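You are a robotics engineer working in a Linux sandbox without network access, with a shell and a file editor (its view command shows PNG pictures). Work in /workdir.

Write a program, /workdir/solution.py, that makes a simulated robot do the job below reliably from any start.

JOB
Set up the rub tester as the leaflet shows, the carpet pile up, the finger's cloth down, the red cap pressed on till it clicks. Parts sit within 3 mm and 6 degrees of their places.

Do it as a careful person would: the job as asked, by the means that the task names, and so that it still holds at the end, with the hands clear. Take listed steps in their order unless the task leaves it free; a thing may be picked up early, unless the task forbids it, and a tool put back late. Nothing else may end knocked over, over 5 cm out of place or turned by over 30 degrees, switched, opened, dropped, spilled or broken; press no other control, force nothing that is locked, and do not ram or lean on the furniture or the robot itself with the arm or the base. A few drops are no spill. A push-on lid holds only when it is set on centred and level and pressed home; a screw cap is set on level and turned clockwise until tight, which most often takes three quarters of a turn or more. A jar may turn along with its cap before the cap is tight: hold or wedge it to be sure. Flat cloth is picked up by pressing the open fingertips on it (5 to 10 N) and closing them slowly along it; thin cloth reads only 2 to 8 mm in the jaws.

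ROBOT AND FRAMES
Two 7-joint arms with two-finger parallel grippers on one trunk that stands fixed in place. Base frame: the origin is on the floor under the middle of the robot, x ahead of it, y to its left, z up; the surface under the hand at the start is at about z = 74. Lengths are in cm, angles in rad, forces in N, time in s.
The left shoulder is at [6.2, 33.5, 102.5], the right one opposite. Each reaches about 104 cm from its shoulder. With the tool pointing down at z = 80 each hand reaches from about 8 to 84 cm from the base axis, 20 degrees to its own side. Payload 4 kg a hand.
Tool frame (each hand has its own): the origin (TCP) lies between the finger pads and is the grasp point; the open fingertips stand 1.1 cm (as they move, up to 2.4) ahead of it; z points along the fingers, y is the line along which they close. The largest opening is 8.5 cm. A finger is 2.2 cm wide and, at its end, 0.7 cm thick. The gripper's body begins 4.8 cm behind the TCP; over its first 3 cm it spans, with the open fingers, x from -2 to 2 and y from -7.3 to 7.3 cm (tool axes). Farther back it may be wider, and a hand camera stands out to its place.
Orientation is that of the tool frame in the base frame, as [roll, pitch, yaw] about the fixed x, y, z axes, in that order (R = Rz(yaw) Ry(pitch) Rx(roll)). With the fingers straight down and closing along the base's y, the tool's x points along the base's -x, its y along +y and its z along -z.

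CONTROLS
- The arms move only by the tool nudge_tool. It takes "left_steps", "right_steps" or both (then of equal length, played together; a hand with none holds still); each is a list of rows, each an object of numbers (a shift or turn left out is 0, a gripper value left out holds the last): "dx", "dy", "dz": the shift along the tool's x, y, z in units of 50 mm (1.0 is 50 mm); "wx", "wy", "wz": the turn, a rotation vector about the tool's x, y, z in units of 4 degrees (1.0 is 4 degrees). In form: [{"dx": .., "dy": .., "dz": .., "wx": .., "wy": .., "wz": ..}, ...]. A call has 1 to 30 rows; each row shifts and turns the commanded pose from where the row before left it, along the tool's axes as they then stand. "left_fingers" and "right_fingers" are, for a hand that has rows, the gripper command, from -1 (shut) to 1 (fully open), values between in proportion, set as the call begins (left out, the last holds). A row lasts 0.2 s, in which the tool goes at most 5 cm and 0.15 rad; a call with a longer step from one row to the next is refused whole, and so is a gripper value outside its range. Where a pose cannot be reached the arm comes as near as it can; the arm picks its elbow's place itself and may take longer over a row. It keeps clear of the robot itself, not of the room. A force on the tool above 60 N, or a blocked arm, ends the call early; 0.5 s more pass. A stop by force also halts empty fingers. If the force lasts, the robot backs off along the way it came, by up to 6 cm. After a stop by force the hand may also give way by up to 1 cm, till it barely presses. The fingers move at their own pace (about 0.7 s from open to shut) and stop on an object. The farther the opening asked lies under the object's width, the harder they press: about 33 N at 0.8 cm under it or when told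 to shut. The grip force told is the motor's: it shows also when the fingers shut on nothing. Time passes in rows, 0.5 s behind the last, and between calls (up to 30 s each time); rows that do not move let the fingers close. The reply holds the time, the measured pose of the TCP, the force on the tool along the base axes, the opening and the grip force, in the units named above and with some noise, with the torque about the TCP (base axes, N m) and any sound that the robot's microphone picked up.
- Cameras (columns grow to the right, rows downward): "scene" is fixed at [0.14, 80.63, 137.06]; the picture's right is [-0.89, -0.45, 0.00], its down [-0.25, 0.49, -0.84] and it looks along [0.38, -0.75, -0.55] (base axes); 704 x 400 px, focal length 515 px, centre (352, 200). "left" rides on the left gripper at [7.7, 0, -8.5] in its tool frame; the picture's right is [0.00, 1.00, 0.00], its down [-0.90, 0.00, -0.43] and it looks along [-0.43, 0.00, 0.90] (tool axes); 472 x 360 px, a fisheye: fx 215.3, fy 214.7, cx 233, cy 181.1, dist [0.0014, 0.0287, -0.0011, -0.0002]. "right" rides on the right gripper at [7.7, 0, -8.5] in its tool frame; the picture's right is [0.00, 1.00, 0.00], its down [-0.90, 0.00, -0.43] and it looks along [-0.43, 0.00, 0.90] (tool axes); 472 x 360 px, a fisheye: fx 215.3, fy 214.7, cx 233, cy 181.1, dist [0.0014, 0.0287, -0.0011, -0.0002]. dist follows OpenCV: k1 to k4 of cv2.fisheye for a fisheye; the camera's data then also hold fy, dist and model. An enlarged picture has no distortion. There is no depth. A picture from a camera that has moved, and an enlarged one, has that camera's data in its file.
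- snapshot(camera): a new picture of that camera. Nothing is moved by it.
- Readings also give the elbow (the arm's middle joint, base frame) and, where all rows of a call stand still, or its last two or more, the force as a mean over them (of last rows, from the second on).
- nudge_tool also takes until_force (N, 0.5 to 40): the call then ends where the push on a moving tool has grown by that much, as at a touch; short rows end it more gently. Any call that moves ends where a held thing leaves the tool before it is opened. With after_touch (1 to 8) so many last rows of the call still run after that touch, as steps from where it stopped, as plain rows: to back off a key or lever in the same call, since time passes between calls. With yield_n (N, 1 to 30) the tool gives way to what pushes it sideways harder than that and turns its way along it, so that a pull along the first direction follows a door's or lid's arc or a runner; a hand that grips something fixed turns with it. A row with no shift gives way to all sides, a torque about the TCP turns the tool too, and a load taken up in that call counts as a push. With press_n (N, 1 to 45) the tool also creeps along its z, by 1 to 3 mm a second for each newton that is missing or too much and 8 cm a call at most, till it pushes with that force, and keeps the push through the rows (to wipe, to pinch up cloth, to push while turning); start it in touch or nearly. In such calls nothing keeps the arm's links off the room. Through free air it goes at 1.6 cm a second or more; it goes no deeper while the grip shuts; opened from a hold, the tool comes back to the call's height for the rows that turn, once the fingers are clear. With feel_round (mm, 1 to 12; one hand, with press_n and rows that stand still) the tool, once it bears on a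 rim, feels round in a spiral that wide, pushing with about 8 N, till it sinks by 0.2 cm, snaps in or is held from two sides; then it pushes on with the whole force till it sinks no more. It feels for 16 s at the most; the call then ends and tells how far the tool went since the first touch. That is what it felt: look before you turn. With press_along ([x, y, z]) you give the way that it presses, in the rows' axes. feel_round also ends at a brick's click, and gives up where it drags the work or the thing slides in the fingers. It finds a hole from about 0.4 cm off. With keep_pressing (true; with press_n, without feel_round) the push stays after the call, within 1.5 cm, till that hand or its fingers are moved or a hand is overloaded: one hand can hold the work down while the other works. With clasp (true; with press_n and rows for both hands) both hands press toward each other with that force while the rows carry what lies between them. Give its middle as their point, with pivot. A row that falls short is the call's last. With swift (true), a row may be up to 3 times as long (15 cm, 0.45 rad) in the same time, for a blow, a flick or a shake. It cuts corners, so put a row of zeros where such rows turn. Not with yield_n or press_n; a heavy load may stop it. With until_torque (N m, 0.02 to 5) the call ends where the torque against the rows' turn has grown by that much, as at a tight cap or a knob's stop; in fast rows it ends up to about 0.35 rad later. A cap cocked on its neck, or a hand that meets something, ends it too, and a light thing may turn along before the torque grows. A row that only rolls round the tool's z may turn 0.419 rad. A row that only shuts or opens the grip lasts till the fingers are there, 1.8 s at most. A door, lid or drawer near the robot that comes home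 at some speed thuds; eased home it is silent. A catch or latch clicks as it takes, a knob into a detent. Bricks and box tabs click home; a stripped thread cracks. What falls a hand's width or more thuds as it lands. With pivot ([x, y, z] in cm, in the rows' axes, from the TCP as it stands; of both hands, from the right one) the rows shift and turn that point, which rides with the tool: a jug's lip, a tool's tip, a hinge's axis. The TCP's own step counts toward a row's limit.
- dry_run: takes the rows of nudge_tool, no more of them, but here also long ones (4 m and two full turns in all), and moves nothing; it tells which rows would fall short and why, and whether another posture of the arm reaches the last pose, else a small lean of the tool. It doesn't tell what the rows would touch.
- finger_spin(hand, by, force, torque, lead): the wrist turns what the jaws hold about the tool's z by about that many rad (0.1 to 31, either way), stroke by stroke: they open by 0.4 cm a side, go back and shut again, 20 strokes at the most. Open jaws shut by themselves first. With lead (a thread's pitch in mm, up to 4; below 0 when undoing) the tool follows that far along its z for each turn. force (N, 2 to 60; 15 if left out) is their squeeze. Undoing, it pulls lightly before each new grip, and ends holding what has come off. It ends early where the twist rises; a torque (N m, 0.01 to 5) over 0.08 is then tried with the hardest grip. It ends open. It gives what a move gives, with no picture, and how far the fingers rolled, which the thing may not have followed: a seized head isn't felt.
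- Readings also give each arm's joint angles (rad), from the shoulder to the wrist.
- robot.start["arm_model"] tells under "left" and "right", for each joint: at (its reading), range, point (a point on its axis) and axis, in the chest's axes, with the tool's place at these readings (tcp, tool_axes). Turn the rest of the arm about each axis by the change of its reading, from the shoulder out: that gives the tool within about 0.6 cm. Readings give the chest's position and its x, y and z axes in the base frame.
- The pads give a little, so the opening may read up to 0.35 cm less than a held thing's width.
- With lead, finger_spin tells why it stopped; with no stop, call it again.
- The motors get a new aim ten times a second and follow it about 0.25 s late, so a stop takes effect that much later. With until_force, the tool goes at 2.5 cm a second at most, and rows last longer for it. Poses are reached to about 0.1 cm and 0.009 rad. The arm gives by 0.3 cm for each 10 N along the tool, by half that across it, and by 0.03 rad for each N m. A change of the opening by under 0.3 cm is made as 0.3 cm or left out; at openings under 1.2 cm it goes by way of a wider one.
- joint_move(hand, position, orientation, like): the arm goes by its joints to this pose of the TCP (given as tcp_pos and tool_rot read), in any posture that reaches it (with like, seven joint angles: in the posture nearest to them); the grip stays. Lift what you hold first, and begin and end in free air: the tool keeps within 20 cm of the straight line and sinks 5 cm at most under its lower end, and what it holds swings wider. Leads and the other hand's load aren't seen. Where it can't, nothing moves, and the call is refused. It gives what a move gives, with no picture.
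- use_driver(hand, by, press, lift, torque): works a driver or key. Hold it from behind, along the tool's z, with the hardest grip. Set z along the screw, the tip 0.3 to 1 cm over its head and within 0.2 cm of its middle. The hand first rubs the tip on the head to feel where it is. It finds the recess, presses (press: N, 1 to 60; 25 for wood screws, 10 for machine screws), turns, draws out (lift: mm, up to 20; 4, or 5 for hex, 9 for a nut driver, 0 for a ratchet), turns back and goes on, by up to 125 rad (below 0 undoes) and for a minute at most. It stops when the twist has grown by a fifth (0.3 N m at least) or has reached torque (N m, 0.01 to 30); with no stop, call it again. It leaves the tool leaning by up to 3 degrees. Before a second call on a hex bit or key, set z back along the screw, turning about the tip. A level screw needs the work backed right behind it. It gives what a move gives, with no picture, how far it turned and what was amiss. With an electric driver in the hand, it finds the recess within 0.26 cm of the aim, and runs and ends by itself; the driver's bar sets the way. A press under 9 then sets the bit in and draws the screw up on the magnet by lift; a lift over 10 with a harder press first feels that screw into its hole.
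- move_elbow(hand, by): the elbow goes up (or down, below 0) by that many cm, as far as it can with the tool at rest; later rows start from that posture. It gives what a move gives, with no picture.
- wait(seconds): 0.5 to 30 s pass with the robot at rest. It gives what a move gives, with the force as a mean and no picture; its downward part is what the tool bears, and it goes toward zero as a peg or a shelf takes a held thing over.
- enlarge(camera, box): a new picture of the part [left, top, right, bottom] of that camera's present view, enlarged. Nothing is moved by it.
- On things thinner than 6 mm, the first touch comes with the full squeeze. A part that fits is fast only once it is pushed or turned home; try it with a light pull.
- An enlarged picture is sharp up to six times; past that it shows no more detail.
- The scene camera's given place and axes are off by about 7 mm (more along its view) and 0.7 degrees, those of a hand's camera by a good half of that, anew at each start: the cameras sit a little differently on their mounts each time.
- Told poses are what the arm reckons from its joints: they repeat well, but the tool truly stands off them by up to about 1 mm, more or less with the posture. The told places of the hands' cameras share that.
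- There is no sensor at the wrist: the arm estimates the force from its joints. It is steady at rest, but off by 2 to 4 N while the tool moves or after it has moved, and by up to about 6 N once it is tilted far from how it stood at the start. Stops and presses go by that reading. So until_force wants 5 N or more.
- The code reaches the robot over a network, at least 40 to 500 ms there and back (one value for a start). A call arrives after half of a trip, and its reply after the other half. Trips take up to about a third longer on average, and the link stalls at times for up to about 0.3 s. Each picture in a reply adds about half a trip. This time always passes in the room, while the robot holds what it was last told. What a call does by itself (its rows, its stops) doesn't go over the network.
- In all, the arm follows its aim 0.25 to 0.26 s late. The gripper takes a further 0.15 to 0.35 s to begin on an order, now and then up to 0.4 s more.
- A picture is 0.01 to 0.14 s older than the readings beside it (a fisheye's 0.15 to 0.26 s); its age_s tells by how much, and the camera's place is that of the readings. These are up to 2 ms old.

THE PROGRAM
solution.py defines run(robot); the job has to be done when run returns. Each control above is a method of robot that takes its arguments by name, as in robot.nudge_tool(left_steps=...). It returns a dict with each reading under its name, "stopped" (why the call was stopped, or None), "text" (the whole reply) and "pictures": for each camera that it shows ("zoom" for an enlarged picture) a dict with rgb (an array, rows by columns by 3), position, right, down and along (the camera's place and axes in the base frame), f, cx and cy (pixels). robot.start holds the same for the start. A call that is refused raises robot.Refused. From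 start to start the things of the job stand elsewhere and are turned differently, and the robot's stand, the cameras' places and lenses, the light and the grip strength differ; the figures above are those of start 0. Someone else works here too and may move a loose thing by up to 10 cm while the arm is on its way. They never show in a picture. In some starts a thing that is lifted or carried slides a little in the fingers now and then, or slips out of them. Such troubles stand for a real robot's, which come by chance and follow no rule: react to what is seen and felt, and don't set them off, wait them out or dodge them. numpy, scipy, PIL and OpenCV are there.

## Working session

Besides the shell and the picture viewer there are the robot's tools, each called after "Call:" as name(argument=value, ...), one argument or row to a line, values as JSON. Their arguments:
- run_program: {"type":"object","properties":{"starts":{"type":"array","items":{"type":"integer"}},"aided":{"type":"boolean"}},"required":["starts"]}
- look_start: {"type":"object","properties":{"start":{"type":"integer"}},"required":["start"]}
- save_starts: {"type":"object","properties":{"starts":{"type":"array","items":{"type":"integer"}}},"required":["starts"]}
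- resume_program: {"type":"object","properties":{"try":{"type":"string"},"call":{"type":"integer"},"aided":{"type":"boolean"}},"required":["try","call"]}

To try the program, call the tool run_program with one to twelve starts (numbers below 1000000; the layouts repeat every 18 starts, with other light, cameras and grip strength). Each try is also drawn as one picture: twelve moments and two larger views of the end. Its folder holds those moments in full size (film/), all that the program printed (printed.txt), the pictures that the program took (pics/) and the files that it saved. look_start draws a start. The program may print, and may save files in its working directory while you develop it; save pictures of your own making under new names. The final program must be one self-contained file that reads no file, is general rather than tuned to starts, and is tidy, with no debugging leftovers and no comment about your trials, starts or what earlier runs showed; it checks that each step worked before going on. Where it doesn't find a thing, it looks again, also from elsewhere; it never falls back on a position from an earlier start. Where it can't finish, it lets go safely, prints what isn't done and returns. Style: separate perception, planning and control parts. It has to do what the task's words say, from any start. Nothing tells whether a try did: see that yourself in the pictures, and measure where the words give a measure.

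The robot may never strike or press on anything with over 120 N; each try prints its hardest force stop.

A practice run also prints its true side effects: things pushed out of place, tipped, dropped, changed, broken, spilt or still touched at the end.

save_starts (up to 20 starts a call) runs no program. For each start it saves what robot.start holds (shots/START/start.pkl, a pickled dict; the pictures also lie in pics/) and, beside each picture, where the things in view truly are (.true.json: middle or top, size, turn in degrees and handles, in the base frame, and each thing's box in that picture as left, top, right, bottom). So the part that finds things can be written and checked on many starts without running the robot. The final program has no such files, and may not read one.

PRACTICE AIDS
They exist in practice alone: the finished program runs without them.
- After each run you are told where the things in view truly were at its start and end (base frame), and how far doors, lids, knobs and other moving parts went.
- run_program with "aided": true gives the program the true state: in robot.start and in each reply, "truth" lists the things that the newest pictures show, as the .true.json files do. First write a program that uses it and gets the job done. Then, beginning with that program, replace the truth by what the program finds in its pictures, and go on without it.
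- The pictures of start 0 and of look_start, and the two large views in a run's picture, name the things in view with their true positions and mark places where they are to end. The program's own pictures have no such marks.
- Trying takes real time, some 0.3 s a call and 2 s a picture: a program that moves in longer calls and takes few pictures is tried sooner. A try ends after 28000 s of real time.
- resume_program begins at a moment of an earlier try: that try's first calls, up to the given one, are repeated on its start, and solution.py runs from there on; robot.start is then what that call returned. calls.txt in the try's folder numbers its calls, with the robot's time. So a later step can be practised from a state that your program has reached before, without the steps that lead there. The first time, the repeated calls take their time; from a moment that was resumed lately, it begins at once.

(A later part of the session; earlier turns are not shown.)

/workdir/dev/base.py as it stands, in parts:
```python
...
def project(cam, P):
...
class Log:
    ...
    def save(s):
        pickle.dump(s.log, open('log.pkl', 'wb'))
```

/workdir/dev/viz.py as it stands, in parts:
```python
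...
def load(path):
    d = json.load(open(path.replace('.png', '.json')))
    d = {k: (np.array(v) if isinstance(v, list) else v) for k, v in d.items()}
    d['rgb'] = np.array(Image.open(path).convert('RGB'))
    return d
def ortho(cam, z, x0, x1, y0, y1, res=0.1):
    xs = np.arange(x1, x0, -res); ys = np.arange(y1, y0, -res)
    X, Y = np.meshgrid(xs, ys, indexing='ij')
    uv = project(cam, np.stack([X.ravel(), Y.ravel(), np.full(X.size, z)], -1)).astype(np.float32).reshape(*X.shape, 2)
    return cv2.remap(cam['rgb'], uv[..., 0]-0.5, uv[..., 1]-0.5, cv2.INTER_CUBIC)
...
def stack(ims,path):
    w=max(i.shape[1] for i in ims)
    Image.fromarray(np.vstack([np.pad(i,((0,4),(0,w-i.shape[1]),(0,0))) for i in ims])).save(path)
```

View /workdir/pics/a.png

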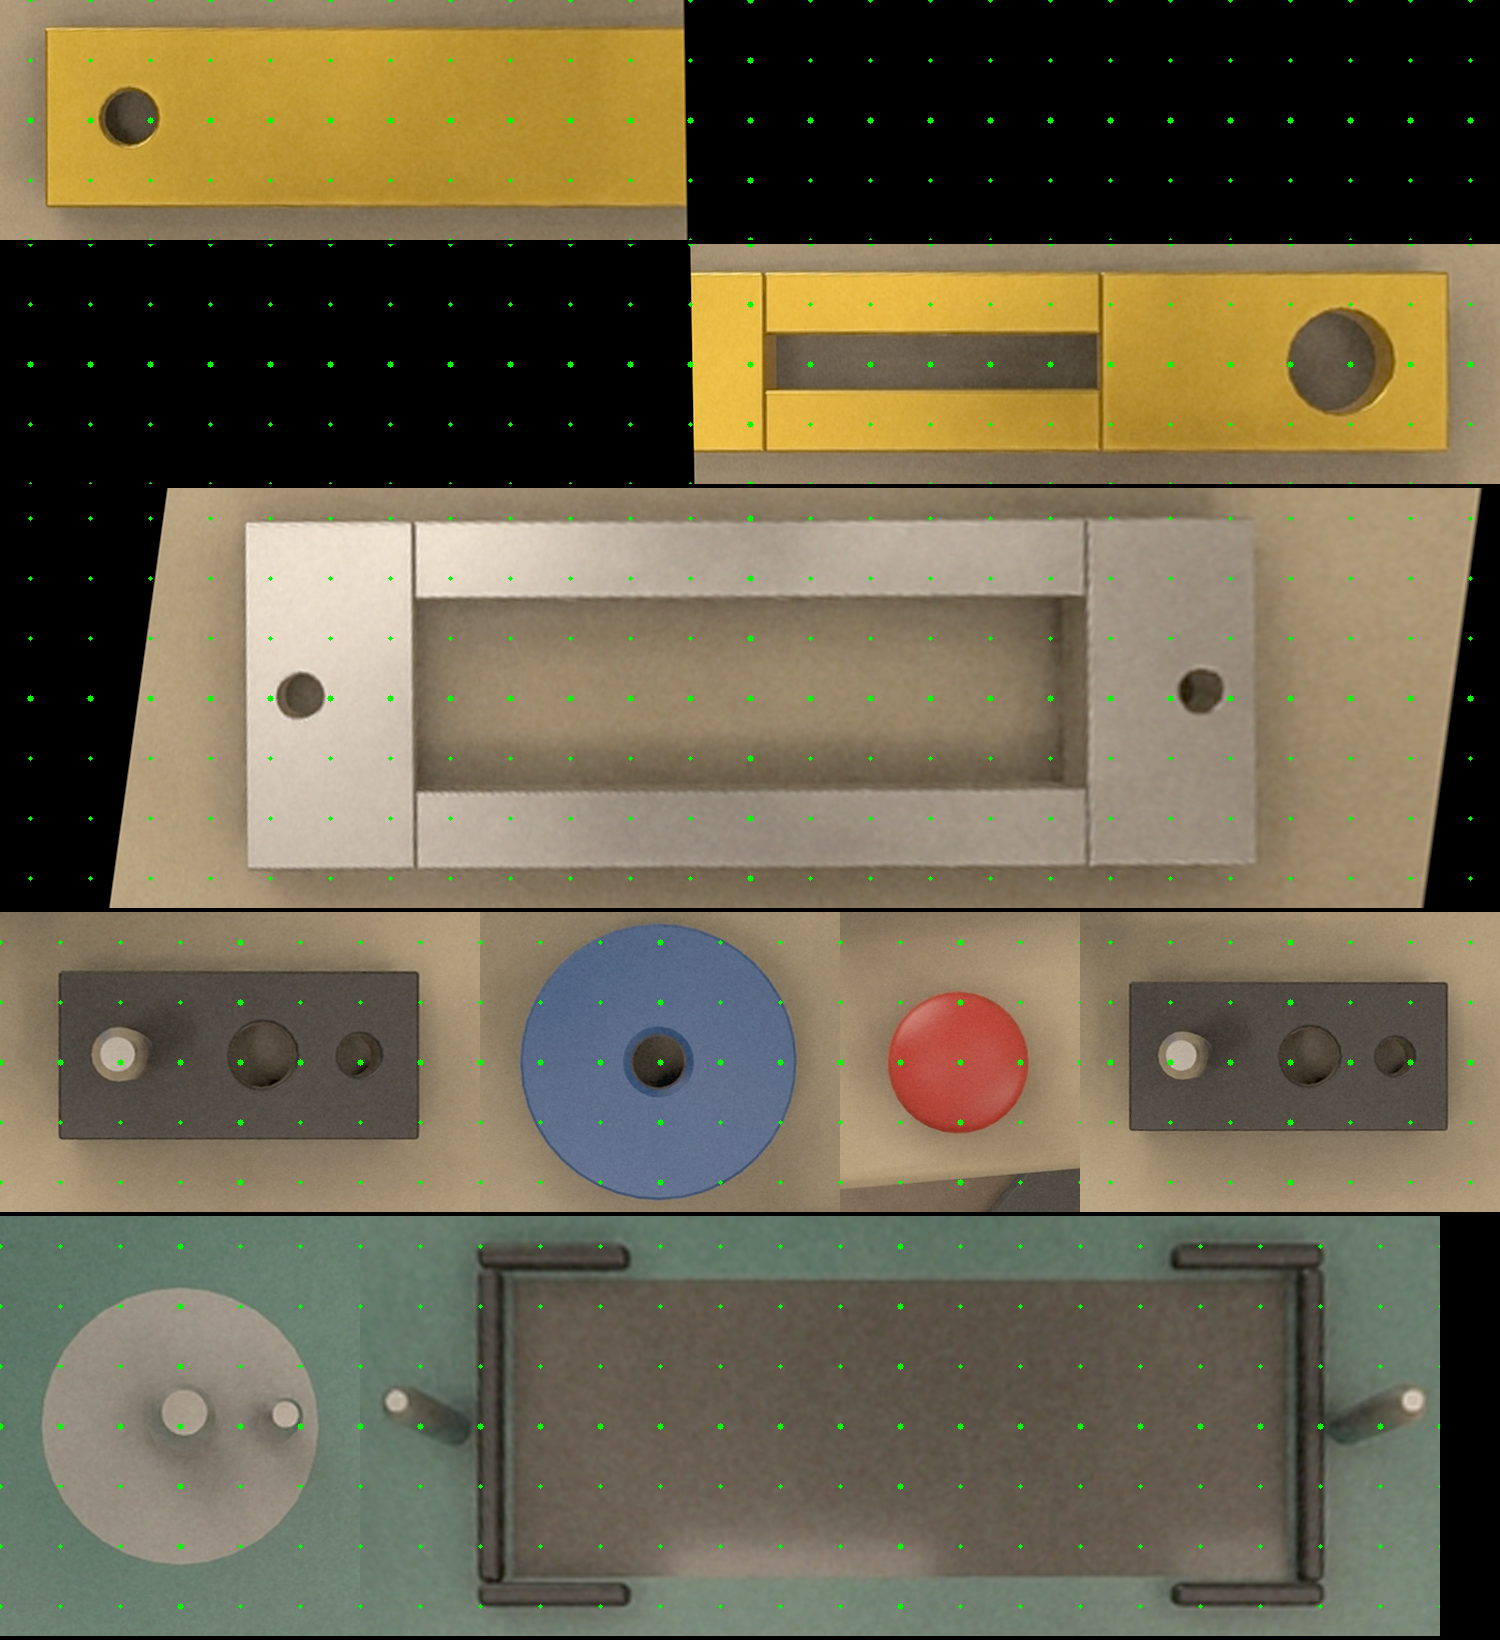

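```bash
cd /workdir; cat > dev/colours.py <<'EOF'
import sys; sys.path.insert(0,'dev')
from viz import *
def truth(i):
    T={}
    for c in ('scene','left','right'):
        for t in json.load(open(f'shots/{i}/pics/000_{c}.true.json'))['things']: T[t['name']]=t
    return T
if __name__=='__main__':
  rows={}
  for i in range(18):
    s=pickle.load(open(f'shots/{i}/start.pkl','rb')); T=truth(i)
    for h in ('left','right'):
        c=s['pictures'][h]
        tab=np.median(ortho(c,74,40,55,0,35,0.5).reshape(-1,3),0)
        if h=='left': print(i,tab,end=' ')
        else: print(tab)
        for n,t in T.items():
            if 'plug' in n or n=='leaflet': continue
            p=np.array(t['centre']); a=np.radians(t['yaw'])
            off={'rubbing arm':-5,'hold-down frame':6.3,'blue ring weight':1.4,'crank block':0}.get(n,0)
            p=p+[off*np.cos(a),off*np.sin(a),0.3]
            u=project(c,p)[0].astype(int)
            if not(2<u[0]<469 and 2<u[1]<225): continue
            col=np.median(c['rgb'][u[1]-1:u[1]+2,u[0]-1:u[0]+2].reshape(-1,3),0)
            l=np.log((col+6)/(tab+6))
            rows.setdefault(n,[]).append([l[0]-l[1],l[2]-l[1],l[1]])
  for n,r in rows.items():
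    print(n,len(r)); print(np.round(np.percentile(r,[0,10,50,90,100],axis=0).T,2))
EOF
python3 dev/colours.py
```

```text
0 [129. 119.  94.] [126. 125. 105.]
1 [183. 167. 142.] [197. 177. 145.]
2 [203. 180. 145.] [180. 157. 118.]
3 [184. 165. 129.] [187. 159. 120.]
4 [153.  155.  145.5] [116.5 142.  141. ]
5 [219. 203. 166.] [203. 174. 137.]
6 [202.5 180.  144. ] [241. 217. 176.]
7 [224. 199. 162.] [223. 197. 162.]
8 [186. 164. 134.] [196. 168. 135.]
9 [182. 164. 129.] [219. 181. 137.]
10 [177. 158. 126.] [195. 171. 135.]
11 [200. 188. 154.] [239. 220. 175.]
12 [128. 139. 126.] [116. 134. 123.]
13 [197. 175. 140.] [155. 142. 118.]
14 [195. 173. 139.] [167. 151. 124.]
15 [167. 156. 129.] [187. 175. 150.]
16 [228. 212. 172.] [228. 205. 165.]
17 [131. 143. 130.] [101. 116. 102.]
purple carpet specimen 33
[[ 0.07  0.1   0.12  0.28  0.39]
 [ 0.39  0.4   0.48  0.53  0.56]
 [-1.01 -0.97 -0.89 -0.79 -0.6 ]]
hold-down frame 31
[[-0.18 -0.09 -0.06  0.12  0.18]
 [ 0.05  0.07  0.13  0.19  0.22]
 [-0.28 -0.14  0.16  0.45  0.55]]
crank block 36
[[-0.09 -0.07 -0.03  0.11  0.2 ]
 [ 0.01  0.04  0.09  0.17  0.18]
 [-1.63 -1.42 -0.82 -0.25 -0.01]]
rubbing arm 36
[[-0.07 -0.03  0.15  0.27  0.41]
 [-1.12 -1.09 -1.   -0.54 -0.29]
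 [-0.42 -0.4   0.    0.27  0.41]]
rubbing finger 35
[[-0.1  -0.05 -0.01  0.15  0.21]
 [-0.14 -0.09  0.01  0.11  0.14]
 [-0.54 -0.4  -0.14 -0.03  0.03]]
blue ring weight 35
[[-0.49 -0.42 -0.37 -0.17 -0.11]
 [ 0.26  0.48  0.57  0.62  0.63]
 [-1.2  -0.78 -0.42 -0.2  -0.16]]
red retaining cap 35
[[ 0.72  0.77  0.83  1.02  1.24]
 [-0.08  0.01  0.08  0.11  0.12]
 [-1.2  -1.   -0.79 -0.65 -0.51]]
```

```bash
cd /workdir; mkdir -p src; cat > src/a_geometry.py <<'EOF'
"""Sets up the rub tester: carpet, frame, crank block, arm, cap, finger, weight.

Lengths are in cm, angles in rad, and poses are 4 x 4 matrices. The file has five
parts: geometry, models, perception, planning and control.
"""
import itertools
from dataclasses import dataclass, field

import cv2
import numpy as np
from scipy.spatial.transform import Rotation

# ======================================================================================
# Geometry
# ======================================================================================

X, Y, Z = np.eye(3)


def pose(place=(0, 0, 0), turn=(0, 0, 0)):
    """The pose at a place, turned by a rotation vector."""
    out = np.eye(4)
    out[:3, :3] = Rotation.from_rotvec(turn).as_matrix()
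    out[:3, 3] = place
    return out


def inverse(frame):
    return np.linalg.inv(frame)


def apply(frame, points):
    return np.asarray(points) @ frame[:3, :3].T + frame[:3, 3]


def shifted(frame, by):
    return pose(by) @ frame


def turn_of(frame):
    return Rotation.from_matrix(frame[:3, :3]).as_rotvec()


def yaw_of(frame):
    return np.arctan2(frame[1, 0], frame[0, 0])


def unit(vectors):
    return vectors / (np.linalg.norm(vectors, axis=-1, keepdims=True) + 1e-12)


def span(low, high, step):
    """The middles of equal pieces, each about a step long."""
    count = max(1, round((high - low) / step))
    return low + (np.arange(count) + 0.5) * (high - low) / count


def around(count):
    angles = span(0, 2 * np.pi, 2 * np.pi / count)
    return np.stack([np.cos(angles), np.sin(angles), np.zeros(count)], axis=1)


class Shape:
    """Convex solids, with samples of the edges that a camera can see on them.

    A solid is an array of planes (normal, offset). An edge sample is a point, a tangent,
    the normals of the two faces that meet there, and the radius by which they are
    rounded. A mark (a hole's rim, a painted patch) has only one face.
    """

    def __init__(self, step=0.25):
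        self.step = step
        self.solids = []
        self.edges = np.zeros((0, 4, 3))
        self.radii = np.zeros(0)

    def _add(self, points, tangent, face, other, radius):
        rows = np.stack(np.broadcast_arrays(points, tangent, face, other), axis=1)
        self.edges = np.concatenate([self.edges, rows])
        self.radii = np.concatenate([self.radii, np.full(len(rows), radius)])
        return self

    def _ring(self, radius):
        return around(max(12, round(2 * np.pi * radius / self.step)))

    def box(self, xs, ys, zs, rounding=0.0, frame=np.eye(4)):
        ends = np.sort([xs, ys, zs], axis=1).astype(float)
        inner, axes = ends + [rounding, -rounding], frame[:3, :3].T
        normals = np.concatenate([-axes, axes])
        offsets = np.r_[-ends[:, 0], ends[:, 1]] + normals @ frame[:3, 3]
        self.solids.append(np.c_[normals, offsets])
        for along, a, b in ((0, 1, 2), (1, 2, 0), (2, 0, 1)):
            for i, j in itertools.product((0, 1), (0, 1)):
                points = (span(*inner[along], self.step)[:, None] * axes[along]
                          + inner[a, i] * axes[a] + inner[b, j] * axes[b] + frame[:3, 3])
                self._add(points, axes[along], (2 * i - 1) * axes[a], (2 * j - 1) * axes[b],
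                          rounding)
        return self

    def cylinder(self, x, radius, zs, rounding=0.0, rims=(0, 1)):
        normals = np.concatenate([around(16), [-Z, Z]])
        self.solids.append(np.c_[normals, np.r_[radius + normals[:16, 0] * x, -zs[0], zs[1]]])
        axis = x * X + span(zs[0] + rounding, zs[1] - rounding, self.step)[:, None] * Z
        for i, j in itertools.product((-1, 1), (-1, 1)):
            self._add(axis, Z, i * X, j * Y, radius)
        out = self._ring(radius)
        for end in rims:
            face = (2 * end - 1) * Z
            points = x * X + zs[end] * Z + (radius - rounding) * out - rounding * face
            self._add(points, np.cross(Z, out), face, out, rounding)
        return self

    def pin(self, x, radius, zs, tip, taper):
        """An upright pin that narrows over its last stretch to a flat tip."""
        self.cylinder(x, radius, (zs[0], zs[1] - taper), rims=())
        self.solids[-1][-1, 3] = zs[1]
        return self.circle(x, tip, zs[1])

    def circle(self, x, radius, z, face=Z):
        out = self._ring(radius)
        return self._add(x * X + z * Z + radius * out, np.cross(Z, out), face, 0 * Z, 0.0)

    def line(self, start, end, face=Z):
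        start, way = np.array(start, float), np.subtract(end, start)
        length = np.linalg.norm(way)
        points = start + span(0, length, self.step)[:, None] * unit(way)
        return self._add(points, unit(way), face, 0 * Z, 0.0)

    def rectangle(self, xs, half, z, face=Z):
        corners = [(xs[0], -half, z), (xs[1], -half, z), (xs[1], half, z), (xs[0], half, z)]
        for start, end in zip(corners, corners[1:] + corners[:1]):
            self.line(start, end, face)
        return self

    def outline(self, eyes, every=1):
        """Where each edge sample shows from each eye, its tangent, and whether it does."""
        points, tangents, faces, others = self.edges[::every].transpose(1, 0, 2)
        sight = eyes[..., None, :] - points
        front, other_front = (sight * faces).sum(-1) > 0, (sight * others).sum(-1) > 0
        side = unit(np.cross(tangents, sight))
        side *= np.sign((side * (faces + others)).sum(-1, keepdims=True))
        return points + side * self.radii[::every, None], tangents, front != other_front

    def skin(self):
        """Points on the surface, along all edges."""
        points, _, faces, others = self.edges.transpose(1, 0, 2)
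        return points + unit(faces + others) * self.radii[:, None]


@dataclass
class Body:
    """A shape at a pose."""
    shape: Shape
    frame: np.ndarray

    def hides(self, points, eye, margin=-0.06):
        """Which points this body, grown by a margin, hides from the eye."""
        back = inverse(self.frame)
        points, eye = apply(back, points), apply(back, eye)
        hidden = np.zeros(len(points), bool)
        for planes in self.shape.solids:
            height = points @ planes[:, :3].T - planes[:, 3] - margin
            rise = (eye - points) @ planes[:, :3].T + 1e-12
            crossing = -height / rise
            enter = np.where(rise < 0, crossing, 0).max(axis=1, initial=0)
            leave = np.where(rise > 0, crossing, 1).min(axis=1, initial=1)
            hidden |= enter < leave
        return hidden

    def distance(self, points):
        """A lower bound of each point's distance from the body; negative inside it."""
        points = apply(inverse(self.frame), points)
        return np.min([(points @ planes[:, :3].T - planes[:, 3]).max(axis=1)
                       for planes in self.shape.solids], axis=0)

    def skin(self):
        return apply(self.frame, self.shape.skin())

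    def gap(self, other):
        return min(self.distance(other.skin()).min(), other.distance(self.skin()).min())

EOF
cat > src/b_models.py <<'EOF'

# ======================================================================================
# Models: the tester, its parts and the gripper
# ======================================================================================
# The tester's frame lies on the bench under the spindle, with x toward the carpet's bed.
# A part's frame lies in the middle of its underside, with x along its length.

BED_X, BED_Z = 20.5, 3.0


def tester_shape():
    shape = Shape(step=0.4)
    shape.box((-5, 30), (-5.5, 5.5), (0, BED_Z), rounding=0.2)
    shape.box((-5, 5), (-5.5, 5.5), (BED_Z - 0.4, 5), rounding=0.2)
    shape.step = 0.2
    shape.circle(0, 2.3, 5.0)
    shape.pin(0, 0.5, (5, 6.4), tip=0.35, taper=0.3)
    shape.pin(1.6, 0.3, (5, 6.2), tip=0.2, taper=0.3)
    shape.cylinder(9, 0.95, (BED_Z, 6.6), rims=(1,)).pin(9, 0.4, (6.6, 8.8), tip=0.25, taper=0.4)
    for end in (-1, 1):
        shape.pin(BED_X + end * 7.5, 0.3, (BED_Z, 5.8), tip=0.15, taper=0.4)
        shape.line((BED_X - 4.4, end * 2.5, BED_Z), (BED_X + 4.4, end * 2.5, BED_Z))
        fence = (BED_Z, BED_Z + 0.4)
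        shape.box(BED_X + end * np.array([6.65, 7.05]), (-2.6, 2.6), fence, rounding=0.15)
        for side in (-1, 1):
            shape.box(BED_X + end * np.array([4.55, 7.05]), (side * 2.6, side * 3.0), fence,
                      rounding=0.15)
    return shape


def plate(length, width, height, holes=(), window=None):
    shape = Shape().box((-length / 2, length / 2), (-width / 2, width / 2), (0, height))
    for z, face in ((0, -Z), (height, Z)):
        for x, radius in holes:
            shape.circle(x, radius, z, face)
        if window:
            shape.rectangle(*window, z, face)
    return shape


TESTER = tester_shape()
SHAPES = dict(
    carpet=plate(13.0, 5.0, 1.0),
    frame=plate(16.8, 5.8, 0.9, [(-7.5, 0.38), (7.5, 0.38)], ((-5.6, 5.6), 1.6)),
    block=plate(6.0, 2.8, 1.6, [(0.4, 0.58), (2.0, 0.38)]).pin(-2.0, 0.4, (1.6, 4.2), 0.25, 0.4),
    arm=plate(23.4, 3.0, 1.0, [(-10.3, 0.48), (9.9, 0.88)], ((0.3, 5.9), 0.48)),
    cap=Shape(0.15).cylinder(0, 1.2, (0, 2.5), rounding=0.2),
    finger=Shape(0.15).cylinder(0, 0.8, (0, 5.2)).pin(0, 0.4, (5.2, 7.6), 0.25, 0.4),
    weight=Shape().cylinder(0, 2.3, (0, 2.2)).circle(0, 0.58, 2.2).circle(0, 0.58, 0, -Z))


def fingertip(opening):
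    """How far the fingertips stand ahead of the TCP; they swing on links."""
    return np.sqrt(5.74 ** 2 - (opening / 2 - 0.544) ** 2) - 3.28


def gripper_shape(opening):
    """The gripper and its camera in the tool frame, without the camera's lens."""
    shape, half, tip = Shape(step=0.4), opening / 2, fingertip(opening)
    for side in (-1, 1):
        shape.box((-1.1, 1.1), (side * half, side * (half + 0.8)), (tip - 3.8, tip))
        shape.box((-1.1, 1.1), (side * half, side * (half + 1.5)), (tip - 3.8, tip - 1.2))
        shape.box((-1.4, 1.4), (side * half, side * (half + 2.4)), (tip - 5.0, tip - 3.5))
        for start, end, wide in (((half + 2.55, tip - 5.1), (6.2, -7.5), 1.4),
                                 ((half + 0.8, tip - 4.2), (1.3, -7.7), 2.0)):
            way = np.subtract(end, start) * [side, 1]
            link = pose((0, side * start[0], start[1]), np.arctan2(way[1], way[0]) * X)
            shape.box((-wide, wide), (-0.6, np.hypot(*way) + 0.6), (-0.65, 0.65), frame=link)
    return shape.box((-3.8, 3.8), (-4.3, 4.3), (-16, -6.3))

EOF
cat > src/c_perception.py <<'EOF'

# ======================================================================================
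# Perception
# ======================================================================================

class Picture:
    """A picture from a hand's camera, with the tool's pose when it was taken."""

    def __init__(self, data, tool, opening):
        self.rgb, self.tool = data["rgb"], tool
        self.gripper = Body(gripper_shape(opening), tool)
        self.focal = np.array([data["f"], data.get("fy", data["f"])])
        self.centre = np.array([data["cx"], data["cy"]])
        self.fisheye = data["dist"] if data.get("model") == "fisheye" else None
        self.size = np.array(self.rgb.shape[1::-1])
        self.levels = cv2.GaussianBlur(np.log(self.rgb.astype(np.float32) + 15), (0, 0), 0.8)

    def pixels(self, points):
        """Where points, given in the camera's frame, show."""
        flat, depth = points[..., :2], points[..., 2:]
        if self.fisheye is None:
            return self.centre + self.focal * flat / np.maximum(depth, 1e-3)
        reach = np.linalg.norm(flat, axis=-1, keepdims=True) + 1e-9
        angle = np.arctan2(reach, depth)
        bent = angle * np.polyval(np.r_[self.fisheye[::-1], 1], angle ** 2)
        return self.centre + self.focal * flat * bent / reach

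    def holds(self, pixels, border=4):
        inside = ((pixels > border) & (pixels < self.size - border)).all(axis=-1)
        if self.fisheye is not None:
            inside &= np.linalg.norm(pixels - self.centre, axis=-1) < 225
        return inside

    @staticmethod
    def sample(image, pixels):
        """The image's values at pixels, which have at least two leading dimensions."""
        grid = (pixels - 0.5).astype(np.float32).reshape(len(pixels), -1, 2)
        values = cv2.remap(image, grid, None, cv2.INTER_LINEAR, borderMode=cv2.BORDER_REPLICATE)
        return values.reshape(pixels.shape[:-1] + image.shape[2:])


@dataclass
class Matches:
    """Edge samples of a shape, and the picture's edges that were found beside them."""
    picture: Picture
    points: np.ndarray
    normals: np.ndarray
    found: np.ndarray
    strength: np.ndarray

    def misses(self, seen_as):
        """How many pixels each sample lies off its edge, with the shape at this pose."""
        return ((self.picture.pixels(apply(seen_as, self.points)) - self.found)
                * self.normals).sum(axis=1)


def match_edges(picture, camera, body, others, reach):
    """Looks across each visible edge of the body for the best step in colour."""
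    eye = camera[:3, 3]
    points, tangents, shows = body.shape.outline(apply(inverse(body.frame), eye))
    points, tangents = points[shows], tangents[shows]
    seen_as, world = inverse(camera) @ body.frame, apply(body.frame, points)
    pixels = picture.pixels(apply(seen_as, points))
    keep = picture.holds(pixels) & ~body.hides(world, eye) & ~picture.gripper.hides(world, eye, 0.1)
    for other in others:
        keep &= ~other.hides(world, eye, 0.05)
    points, tangents, pixels = points[keep], tangents[keep], pixels[keep]
    if not len(points):
        return Matches(picture, points, pixels, pixels, np.zeros(0))
    along = unit(picture.pixels(apply(seen_as, points + 0.02 * tangents)) - pixels)
    normals = along[:, ::-1] * [-1, 1]
    offsets = np.arange(-reach - 1, reach + 1.25, 0.5)
    grid = (pixels[:, None, None] + offsets[:, None, None] * normals[:, None, None]
            + np.linspace(-3, 3, 5)[:, None] * along[:, None, None])
    profile = picture.sample(picture.levels, grid).mean(axis=2)
    step = np.linalg.norm(profile[:, 2:] - profile[:, :-2], axis=-1)
    before, middle, after = step[:, :-2], step[:, 1:-1], step[:, 2:]
    offsets = offsets[2:-2]
    peaks = np.where((middle >= before) & (middle > after), middle, 0)
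    best = np.argmax(np.sqrt(peaks) * np.exp(-(offsets / reach) ** 2), axis=1)
    before, middle, after, peak = (a[np.arange(len(best)), best]
                                   for a in (before, middle, after, peaks))
    fine = np.clip(0.25 * (after - before) / (2 * middle - before - after + 1e-9), -0.5, 0.5)
    found = pixels + (offsets[best] + fine)[:, None] * normals
    return Matches(picture, points, normals, found, np.clip((peak - 0.015) / 0.04, 0, 1))


def fit(shape, pictures, frames, spread, others=(), reaches=(10, 6, 4, 3, 3)):
    """Fits parameters so that the shape's edges fall on those in the pictures.

    frames(parameters) gives the camera's mount and the shape's pose. The parameters start
    at 0 and are expected within their spread. Returns them, and the share of the visible
    edges that the pictures bear out.
    """
    spread = np.asarray(spread, float)
    values = np.zeros(len(spread))

    def misses(trial):
        mount, frame = frames(trial * spread)
        return np.concatenate([m.misses(inverse(m.picture.tool @ mount) @ frame)
                               for m in matches])

    for reach in reaches:
        mount, frame = frames(values * spread)
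        matches = [match_edges(picture, picture.tool @ mount, Body(shape, frame), others, reach)
                   for picture in pictures]
        strength = np.concatenate([m.strength for m in matches])
        if len(strength) < 12:
            return values * spread, 0.0
        miss = misses(values)
        slopes = np.stack([(misses(values + 1e-3 * e) - miss) / 1e-3
                           for e in np.eye(len(values))], axis=1)
        change = np.zeros(len(values))
        for scale in reach * np.array([0.8, 0.6, 0.4, 0.3, 0.3]):
            weights = 0.1 * strength / (1 + ((miss + slopes @ change) / scale) ** 2) ** 2
            change = -np.linalg.solve((slopes.T * weights) @ slopes + np.eye(len(values)),
                                      (slopes.T * weights) @ miss + values)
        values = values + change
    return values * spread, float(np.mean(strength * (np.abs(misses(values)) < 2.0)))

EOF
cat > dev/lib.py <<'EOF'
import glob, pickle, json, sys, os
from PIL import Image
for f in sorted(glob.glob('/workdir/src/*.py')):
    exec(compile(open(f).read(), f, 'exec'))
def tool_of(r, hand):
    T = np.eye(4); T[:3,:3] = Rotation.from_euler('xyz', r[hand+'_tool_rot']).as_matrix(); T[:3,3] = r[hand+'_tcp_pos']; return T
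def cam_of(c):
    T = np.eye(4); A = np.stack([c['right'],c['down'],c['along']],1); T[:3,:3] = Rotation.from_matrix(A).as_matrix(); T[:3,3] = c['position']; return T
def overlay(pic, mount, bodies, others=(), scale=2, reach=3):
    im = np.clip(255*(pic.rgb/255.)**0.7,0,255).astype(np.uint8)
    im = cv2.resize(im, None, fx=scale, fy=scale, interpolation=cv2.INTER_CUBIC)
    for b in bodies:
        m = match_edges(pic, pic.tool@mount, b, others, reach)
        if not len(m.points): continue
        seen = inverse(pic.tool@mount)@b.frame
        px = pic.pixels(apply(seen, m.points)); ms = m.misses(seen)
        for p, s, e in zip(px, m.strength, ms):
            col = (0,255,0) if s > .5 and abs(e) < 2 else (255,0,255) if s > .5 else (0,160,255)
            cv2.circle(im, tuple(np.round((p*scale-.5)*16).astype(int)), 18, col, -1, cv2.LINE_AA, 4)
    return im
def sheet(ims, cols, path):
    w = max(i.shape[1] for i in ims); h = max(i.shape[0] for i in ims)
    M = np.zeros((h*((len(ims)+cols-1)//cols), w*cols, 3), np.uint8)
    for i, im in enumerate(ims): M[i//cols*h:i//cols*h+im.shape[0], i%cols*w:i%cols*w+im.shape[1]] = im
    Image.fromarray(M).save(path)
EOF
cat > dev/t1.py <<'EOF'
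exec(open('/workdir/dev/lib.py').read())
import time
log=pickle.load(open('runs/004_start0/log.pkl','rb'))
a=np.arcsin(0.43)
M0=np.eye(4); M0[:3,:3]=np.array([[0,1,0],[-np.cos(a),0,-np.sin(a)],[-np.sin(a),0,np.cos(a)]]).T; M0[:3,3]=[7.68,0,-8.41]
for mode in ('tcp','cam'):
    pics=[]
    for n,k,r in log:
        if 'left_tcp_pos' in r: last=r
        if 'zoom' in r['pictures']:
            z=r['pictures']['zoom']
            pics.append(Picture(z, tool_of(last,'left') if mode=='tcp' else cam_of(z)@inverse(M0), last['left_opening']))
    T0=pose((53.53,27.05,74),(0,0,-np.pi/2)); M1=M0@pose([0.0319,-0.2059,0.2183],[0.0015,0.0004,0.0021])
    fr=lambda v:(M1@pose(v[:3],v[3:6]), T0@pose((v[6],v[7],0),(0,0,v[8])))
    t=time.time()
    v,s=fit(TESTER,pics,fr,[.4]*3+[.007]*3+[1,1,.05])
    M,T=fr(v); print(mode,np.round(v,4),s,time.time()-t, np.round(M[:3,3],3), T[:3,3])
    for p in pics:
        w,s=fit(TESTER,[p],lambda v:(M,T@pose(v[:3],(0,0,v[3]))),[.3,.3,.3,.01])
        print('   ',np.round(w,3),round(s,2), np.round(p.tool[:3,3],1))
sheet([overlay(pics[i],M,[Body(TESTER,T)]) for i in (2,5,7,11)],2,'pics/a.png')
EOF
python3 dev/t1.py
```

```text
tcp [ 0.0582  0.0052 -0.04   -0.0005 -0.0029 -0.0006  0.0602 -0.0304  0.0001] 0.924738883972168 0.47443628311157227 [ 7.784  0.09  -8.163] [53.49964506 26.98982618 74.        ]
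    [-0.016  0.006  0.009  0.   ] 0.97 [ 50.  17. 100.]
    [ 0.008  0.007 -0.038  0.   ] 0.96 [58. 28. 92.]
    [ 0.099 -0.018 -0.06   0.001] 0.81 [58. 18. 92.]
    [ 0.008 -0.04  -0.03   0.001] 0.97 [57.9  7.  92. ]
    [ 0.065 -0.008 -0.04   0.001] 0.96 [54.  7. 90.]
    [ 0.07   0.005 -0.061 -0.001] 0.9 [54.  7. 90.]
    [ 0.015 -0.012 -0.045 -0.002] 0.89 [54.1 26.1 92.1]
    [-0.027  0.103 -0.019  0.001] 1.0 [45.1 26.  86. ]
    [-0.089 -0.133  0.172 -0.002] 0.74 [45.1 26.  86. ]
    [-0.059 -0.09   0.128 -0.003] 0.87 [45.  2. 88.]
    [ 0.005 -0.119  0.011  0.007] 0.93 [45.  2. 88.]
    [ 0.001  0.004 -0.002 -0.   ] 0.98 [54. 10. 92.]
    [-0.048  0.023 -0.092 -0.001] 0.85 [54. 10. 92.]
    [-0.158  0.009 -0.09   0.001] 0.91 [54. 10. 92.]
cam [ 0.0519  0.0033 -0.0533 -0.0001 -0.0024 -0.0003 -0.0054  0.0009  0.    ] 0.9297024607658386 0.48503851890563965 [ 7.792  0.084 -8.174] [53.53092353 27.05537293 74.        ]
    [-0.015 -0.009 -0.005 -0.   ] 0.97 [ 50.   17.1 100. ]
    [ 0.003 -0.003 -0.05  -0.   ] 0.96 [58.1 28.  92. ]
    [ 0.086 -0.013 -0.053  0.   ] 0.81 [58. 18. 92.]
    [ 0.015 -0.026 -0.026  0.001] 0.97 [58.  7. 92.]
    [ 0.059 -0.009 -0.031  0.   ] 0.97 [54.1  7.  90. ]
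    [ 0.055  0.002 -0.041 -0.001] 0.89 [54.1  7.  90. ]
    [ 0.03   0.01  -0.023 -0.001] 0.88 [54.1 26.1 92.1]
    [-0.012  0.079 -0.008  0.   ] 0.99 [45.1 26.  86. ]
    [-0.058 -0.128  0.14  -0.003] 0.75 [45.1 26.  86. ]
    [-0.     0.025 -0.02   0.002] 0.92 [45.   2.1 88. ]
    [ 0.033 -0.11   0.034  0.005] 0.95 [45.   2.1 88. ]
    [-0.002 -0.009 -0.005  0.001] 0.98 [54.1 10.1 92. ]
    [-0.045  0.011 -0.08   0.   ] 0.85 [54.1 10.1 92. ]
    [-0.161 -0.001 -0.078  0.001] 0.92 [54.1 10.1 92. ]
```

View /workdir/pics/a.png

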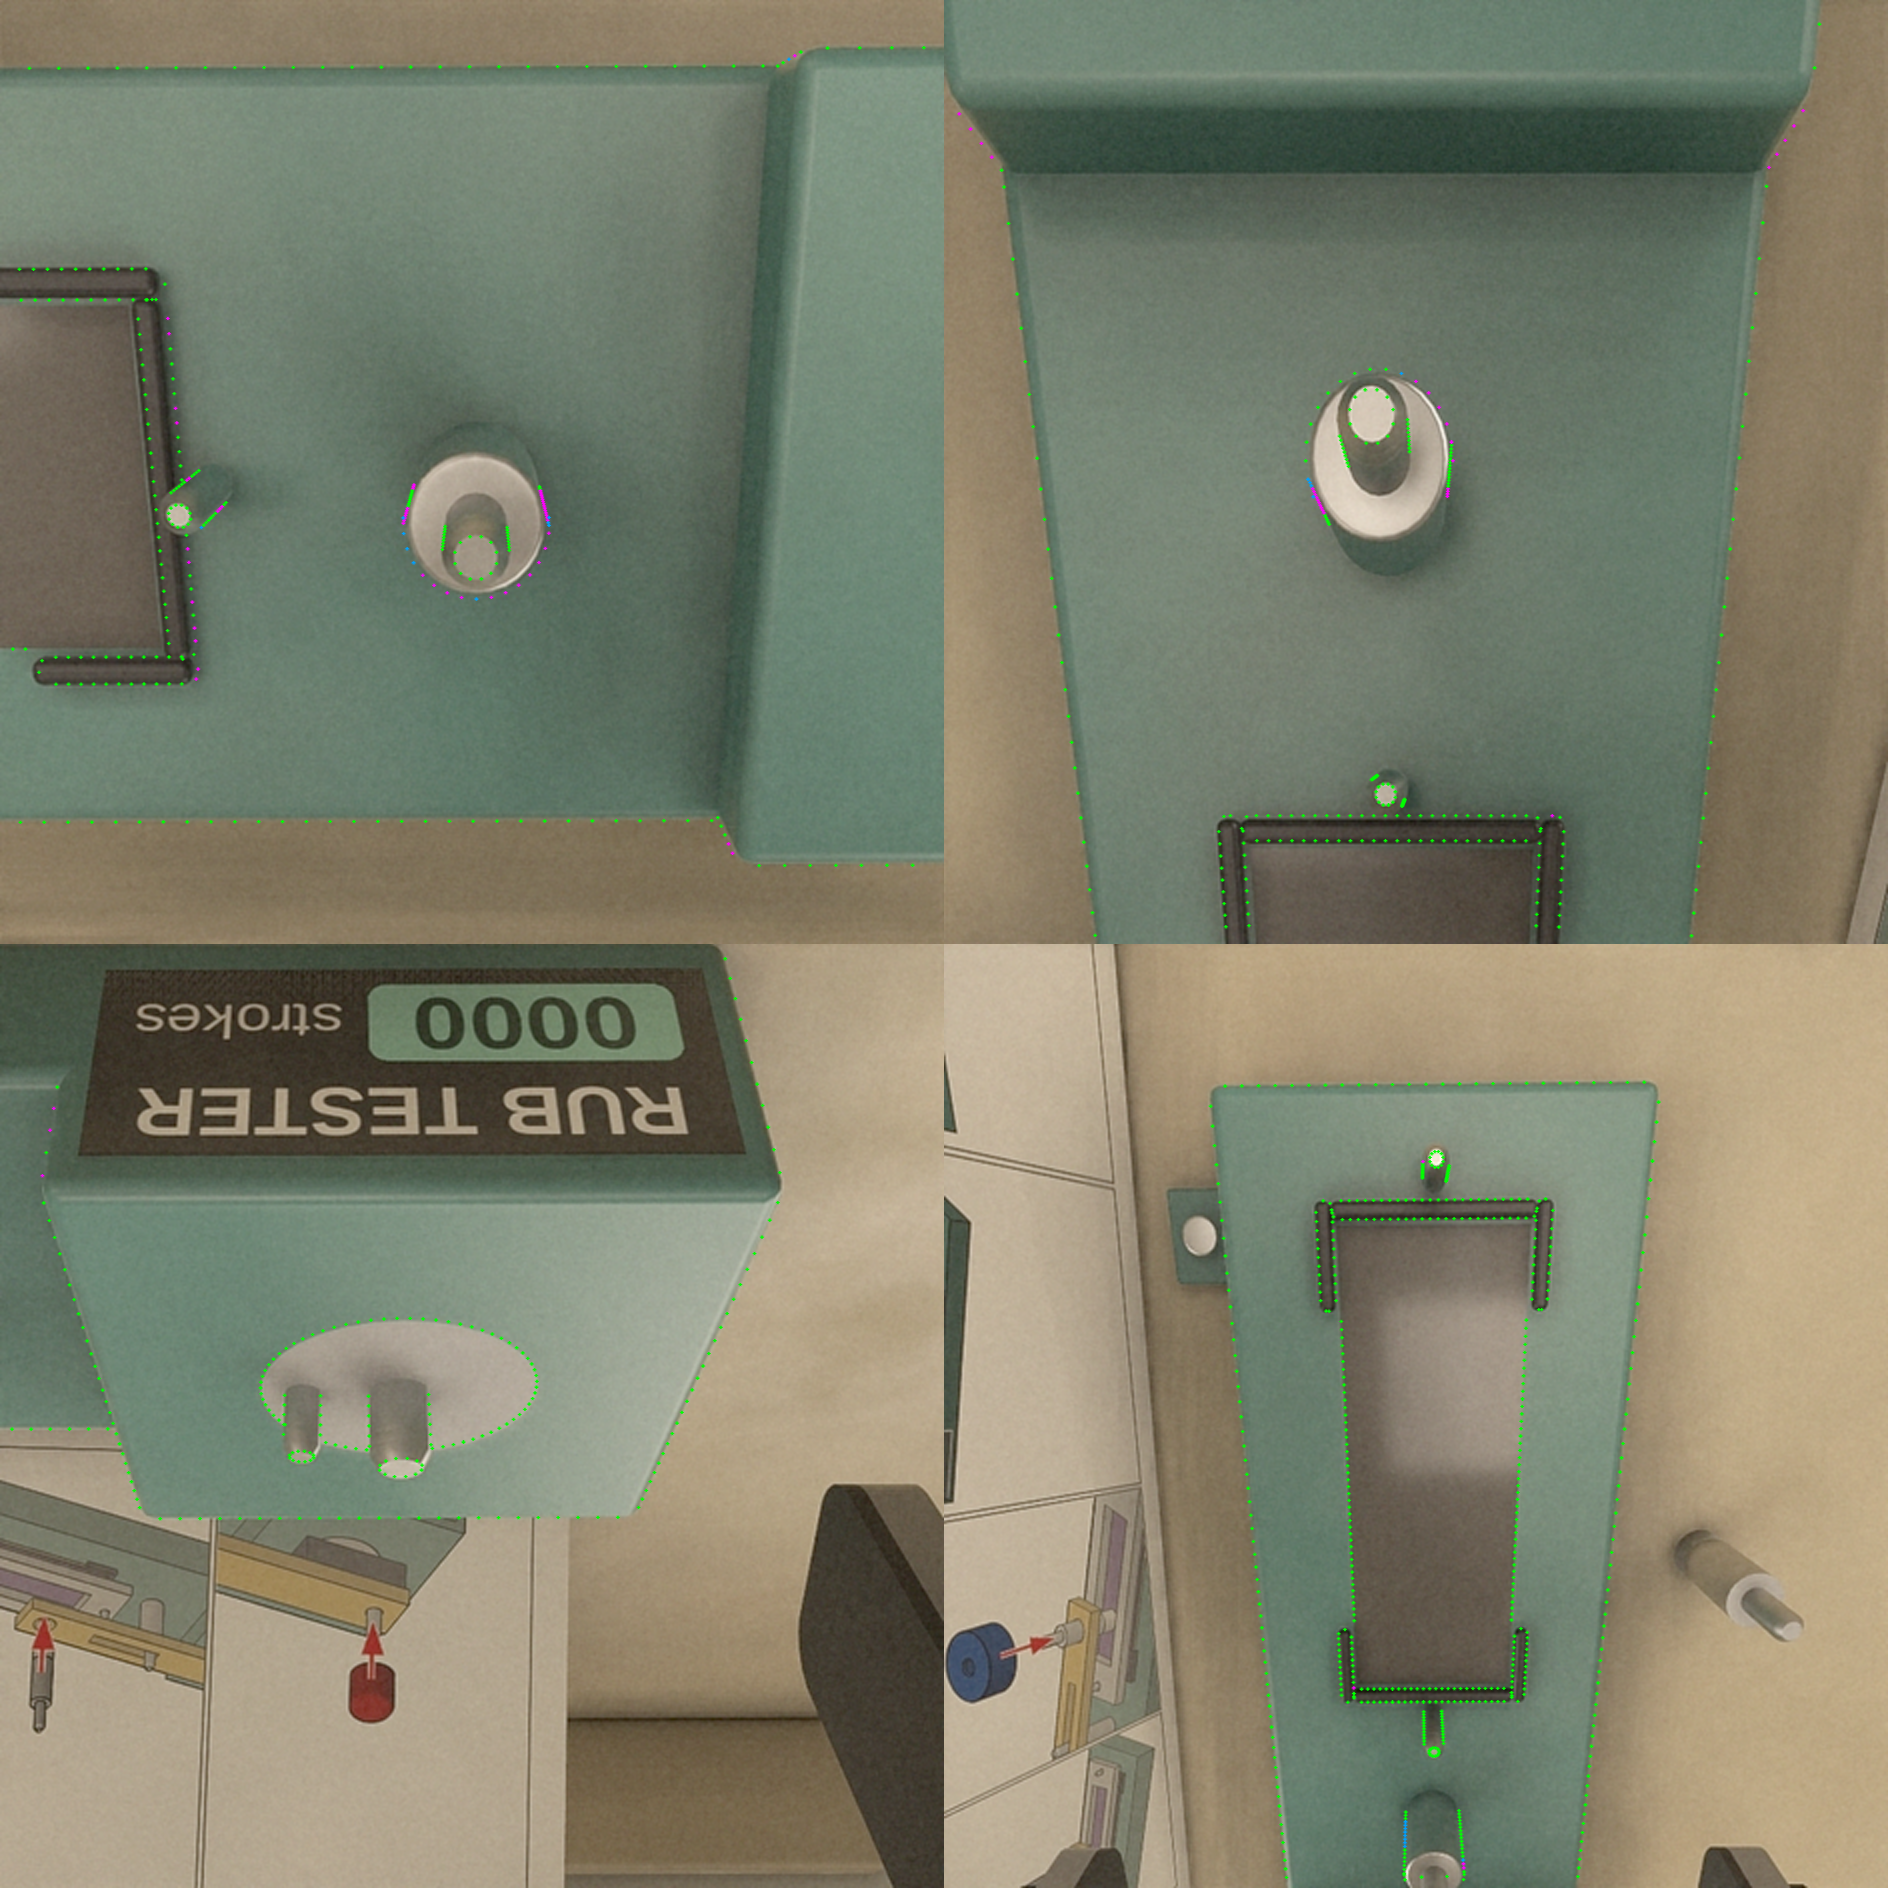

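```bash
cd /workdir; python3 - <<'EOF'
s=open('src/c_perception.py').read()
s=s.replace("self.levels = cv2.GaussianBlur(np.log(self.rgb.astype(np.float32) + 15), (0, 0), 0.8)","self.levels = cv2.GaussianBlur(self.rgb.astype(np.float32) + 15, (0, 0), 0.8)")
s=s.replace("""    found = pixels + (offsets[best] + fine)[:, None] * normals
    return Matches(picture, points, normals, found, np.clip((peak - 0.015) / 0.04, 0, 1))""","""    found = pixels + (offsets[best] + fine)[:, None] * normals
    contrast = peak / profile[np.arange(len(best)), best + 2].mean(axis=1)
    return Matches(picture, points, normals, found, np.clip((contrast - 0.015) / 0.04, 0, 1))""")
open('src/c_perception.py','w').write(s)
EOF
cat > dev/t2.py <<'EOF'
exec(open('/workdir/dev/lib.py').read())
log=pickle.load(open('runs/004_start0/log.pkl','rb'))
a=np.arcsin(0.43)
M0=np.eye(4); M0[:3,:3]=np.array([[0,1,0],[-np.cos(a),0,-np.sin(a)],[-np.sin(a),0,np.cos(a)]]).T; M0[:3,3]=[7.68,0,-8.41]
D=dict(x0=-5,x1=30,xg=5,w=5.5,wg=5.5,zb=3,zg=5,rb=.2,rg=.2,disc=2.3,zd=5.0,sp=6.4,spt=.35,dx=1.6,dz=6.2,dt=.2,px=9,pr=.9,ps=6.6,pz=8.8,pt=.25,bx=20.5,pinz=5.8,pint=.15,padw=2.5,fh=.4,fi=6.65,fo=7.05,fyi=2.6,fyo=3.0,fr=.15,zp=3.0)
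def mk(d):
    g=type('g',(),d); shape=Shape(step=0.41)
    shape.box((g.x0,g.x1),(-g.w,g.w),(0,g.zb),rounding=g.rb)
    shape.box((g.x0,g.xg),(-g.wg,g.wg),(2.0,g.zg),rounding=g.rg)
    shape.step=0.21
    shape.circle(0,g.disc,g.zd)
    shape.pin(0,.5,(5,g.sp),g.spt,.3); shape.pin(g.dx,.3,(5,g.dz),g.dt,.3)
    shape.cylinder(g.px,g.pr,(3,g.ps),rims=(1,)).pin(g.px,.4,(6.6,g.pz),g.pt,.4)
    for end in (-1,1):
        shape.pin(g.bx+end*7.5,.3,(3,g.pinz),g.pint,.4)
        shape.line((g.bx-4.4,end*g.padw,g.zp),(g.bx+4.4,end*g.padw,g.zp))
        f=(3,3+g.fh)
        shape.box(g.bx+end*np.array([g.fi,g.fo]),(-2.6,2.6),f,rounding=g.fr)
        for side in (-1,1): shape.box(g.bx+end*np.array([4.55,g.fo]),(side*g.fyi,side*g.fyo),f,rounding=g.fr)
    return shape
pics=[]; grp=[]; tcps=[]
for i,(n,k,r) in enumerate(log):
    if 'left_tcp_pos' in r: last=r; li=i
    if 'zoom' in r['pictures']:
        z=r['pictures']['zoom']; pics.append(Picture(z, cam_of(z)@inverse(M0), last['left_opening'])); grp.append(li); tcps.append(tool_of(last,'left'))
gs=sorted(set(grp)); grp=[gs.index(g) for g in grp]
T0=pose((53.53,27.05,74),(0,0,-np.pi/2)); M1=M0@pose([0.08,-0.2059,0.17],[0.0015,-0.002,0.0021])
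names=list(D); nd=len(names); sig=np.r_[np.full(nd,.15),[.4]*3,[.007]*3,[1,1,.05],np.tile([.03]*3+[.0007]*3,len(gs))]
def unpack(x):
    v=x*sig; d={n:D[n]+v[i] for i,n in enumerate(names)}; v=v[nd:]
    M=M1@pose(v[:3],v[3:6]); T=T0@pose((v[6],v[7],0),(0,0,v[8]))
    return d,[pics[i].tool@pose(v[9+6*g:12+6*g],v[12+6*g:15+6*g])@M for i,g in enumerate(grp)],T,M
x=np.zeros(len(sig))
for it,reach in enumerate((6,4,3,3,3,3,3)):
    d,cams,T,M=unpack(x); sh=mk(d)
    ms=[match_edges(p,c,Body(sh,T),(),reach) for p,c in zip(pics,cams)]
    idx=[]
    for m,c in zip(ms,cams):
        P=sh.outline(apply(inverse(T),c[:3,3]))[0]; idx.append([np.argmin(np.abs(P-q).sum(1)) for q in m.points])
    def res(x):
        d,cams,T,M=unpack(x); sh=mk(d); out=[]
        for m,c,ix in zip(ms,cams,idx):
            m.points=sh.outline(apply(inverse(T),c[:3,3]))[0][ix]; out.append(m.misses(inverse(c)@T))
        return np.concatenate(out)
    r=res(x); J=np.stack([(res(x+1e-5*e)-r)/1e-5 for e in np.eye(len(x))],1)
    J[:,np.abs(J).max(0)>500]=0
    w=0.5*np.concatenate([m.strength for m in ms])/(1+(r/(reach*.4))**2)**2
    x=x-np.linalg.solve((J.T*w)@J+np.eye(len(x)),(J.T*w)@r+x)
    print(np.median(np.abs(r)))
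d,cams,T,M=unpack(x)
print({k:round(float(v),3) for k,v in d.items()}); print(np.round(M,4),T[:3,3],yaw_of(T)); print(np.round((x*sig)[nd+9:].reshape(-1,6),4))
for i,g in enumerate(grp):
    E=inverse(tcps[i])@cams[i]@inverse(M); print(g,np.round(tcps[i][:3,:3]@E[:3,3],3),np.round(tcps[i][:3,:3]@turn_of(E),4))
EOF
python3 dev/t2.py
```

```text
0.4700545640579973
0.252448186276701
0.19588455557752654
0.16917572915500187
0.1639524996270122
0.16288118064318002
0.16270902752831737
{'x0': -4.99, 'x1': 29.993, 'xg': 4.988, 'w': 5.486, 'wg': 5.484, 'zb': 2.973, 'zg': 5.018, 'rb': 0.28, 'rg': 0.318, 'disc': 2.294, 'zd': 5.024, 'sp': 6.404, 'spt': 0.342, 'dx': 1.603, 'dz': 6.199, 'dt': 0.19, 'px': 9.0, 'pr': 0.886, 'ps': 6.566, 'pz': 8.794, 'pt': 0.246, 'bx': 20.504, 'pinz': 5.791, 'pint': 0.139, 'padw': 2.499, 'fh': 0.475, 'fi': 6.61, 'fo': 6.992, 'fyi': 2.607, 'fyo': 2.996, 'fr': 0.117, 'zp': 3.013}
[[-1.9000e-03 -9.0300e-01 -4.2970e-01  7.7948e+00]
 [ 1.0000e+00 -1.6000e-03 -1.1000e-03  6.1000e-02]
 [ 3.0000e-04 -4.2970e-01  9.0300e-01 -8.0922e+00]
 [ 0.0000e+00  0.0000e+00  0.0000e+00  1.0000e+00]] [53.52472828 27.04996657 74.        ] -1.570219534467032
[[-0.0047 -0.026  -0.0039  0.0004 -0.0002 -0.    ]
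 [ 0.0046 -0.0019 -0.0119 -0.      0.0001  0.0001]
 [-0.0011  0.0047 -0.0254 -0.     -0.     -0.0001]
 [-0.0066  0.0036  0.0002 -0.0001 -0.0001  0.0002]
 [ 0.0044  0.0032  0.0143 -0.0004  0.      0.0001]
 [ 0.0084 -0.0101  0.0134 -0.     -0.0001 -0.0002]
 [-0.0067 -0.0084  0.0028 -0.      0.0001 -0.0002]
 [-0.0043  0.0214  0.0034  0.0001  0.     -0.0001]
 [ 0.0062  0.0135  0.0074  0.0001  0.0001  0.0002]]
0 [ 0.033  0.013 -0.008] [ 0.0001  0.     -0.0004]
1 [ 0.028  0.037 -0.006] [ 0.0015 -0.0002 -0.0007]
2 [0.05  0.05  0.034] [ 0.0015  0.0001 -0.0007]
3 [ 0.063  0.029 -0.004] [ 0.0014  0.0003 -0.0007]
4 [ 0.032  0.052 -0.013] [ 0.0006  0.0007 -0.0006]
4 [ 0.032  0.062 -0.013] [ 0.0006  0.0007 -0.0006]
5 [0.033 0.035 0.001] [ 0.0007 -0.0002  0.0011]
6 [0.031 0.031 0.007] [ 0.001  -0.0001 -0.0003]
6 [0.031 0.031 0.008] [ 0.001  -0.0002 -0.0003]
7 [0.038 0.049 0.012] [ 0.0006  0.0001 -0.0005]
7 [0.038 0.049 0.012] [ 0.0006  0.0001 -0.0005]
8 [ 0.025  0.056 -0.016] [ 0.0013 -0.0004  0.0008]
8 [ 0.025  0.056 -0.016] [ 0.0013 -0.0005  0.0008]
8 [ 0.026  0.056 -0.016] [ 0.0013 -0.0005  0.0007]
```

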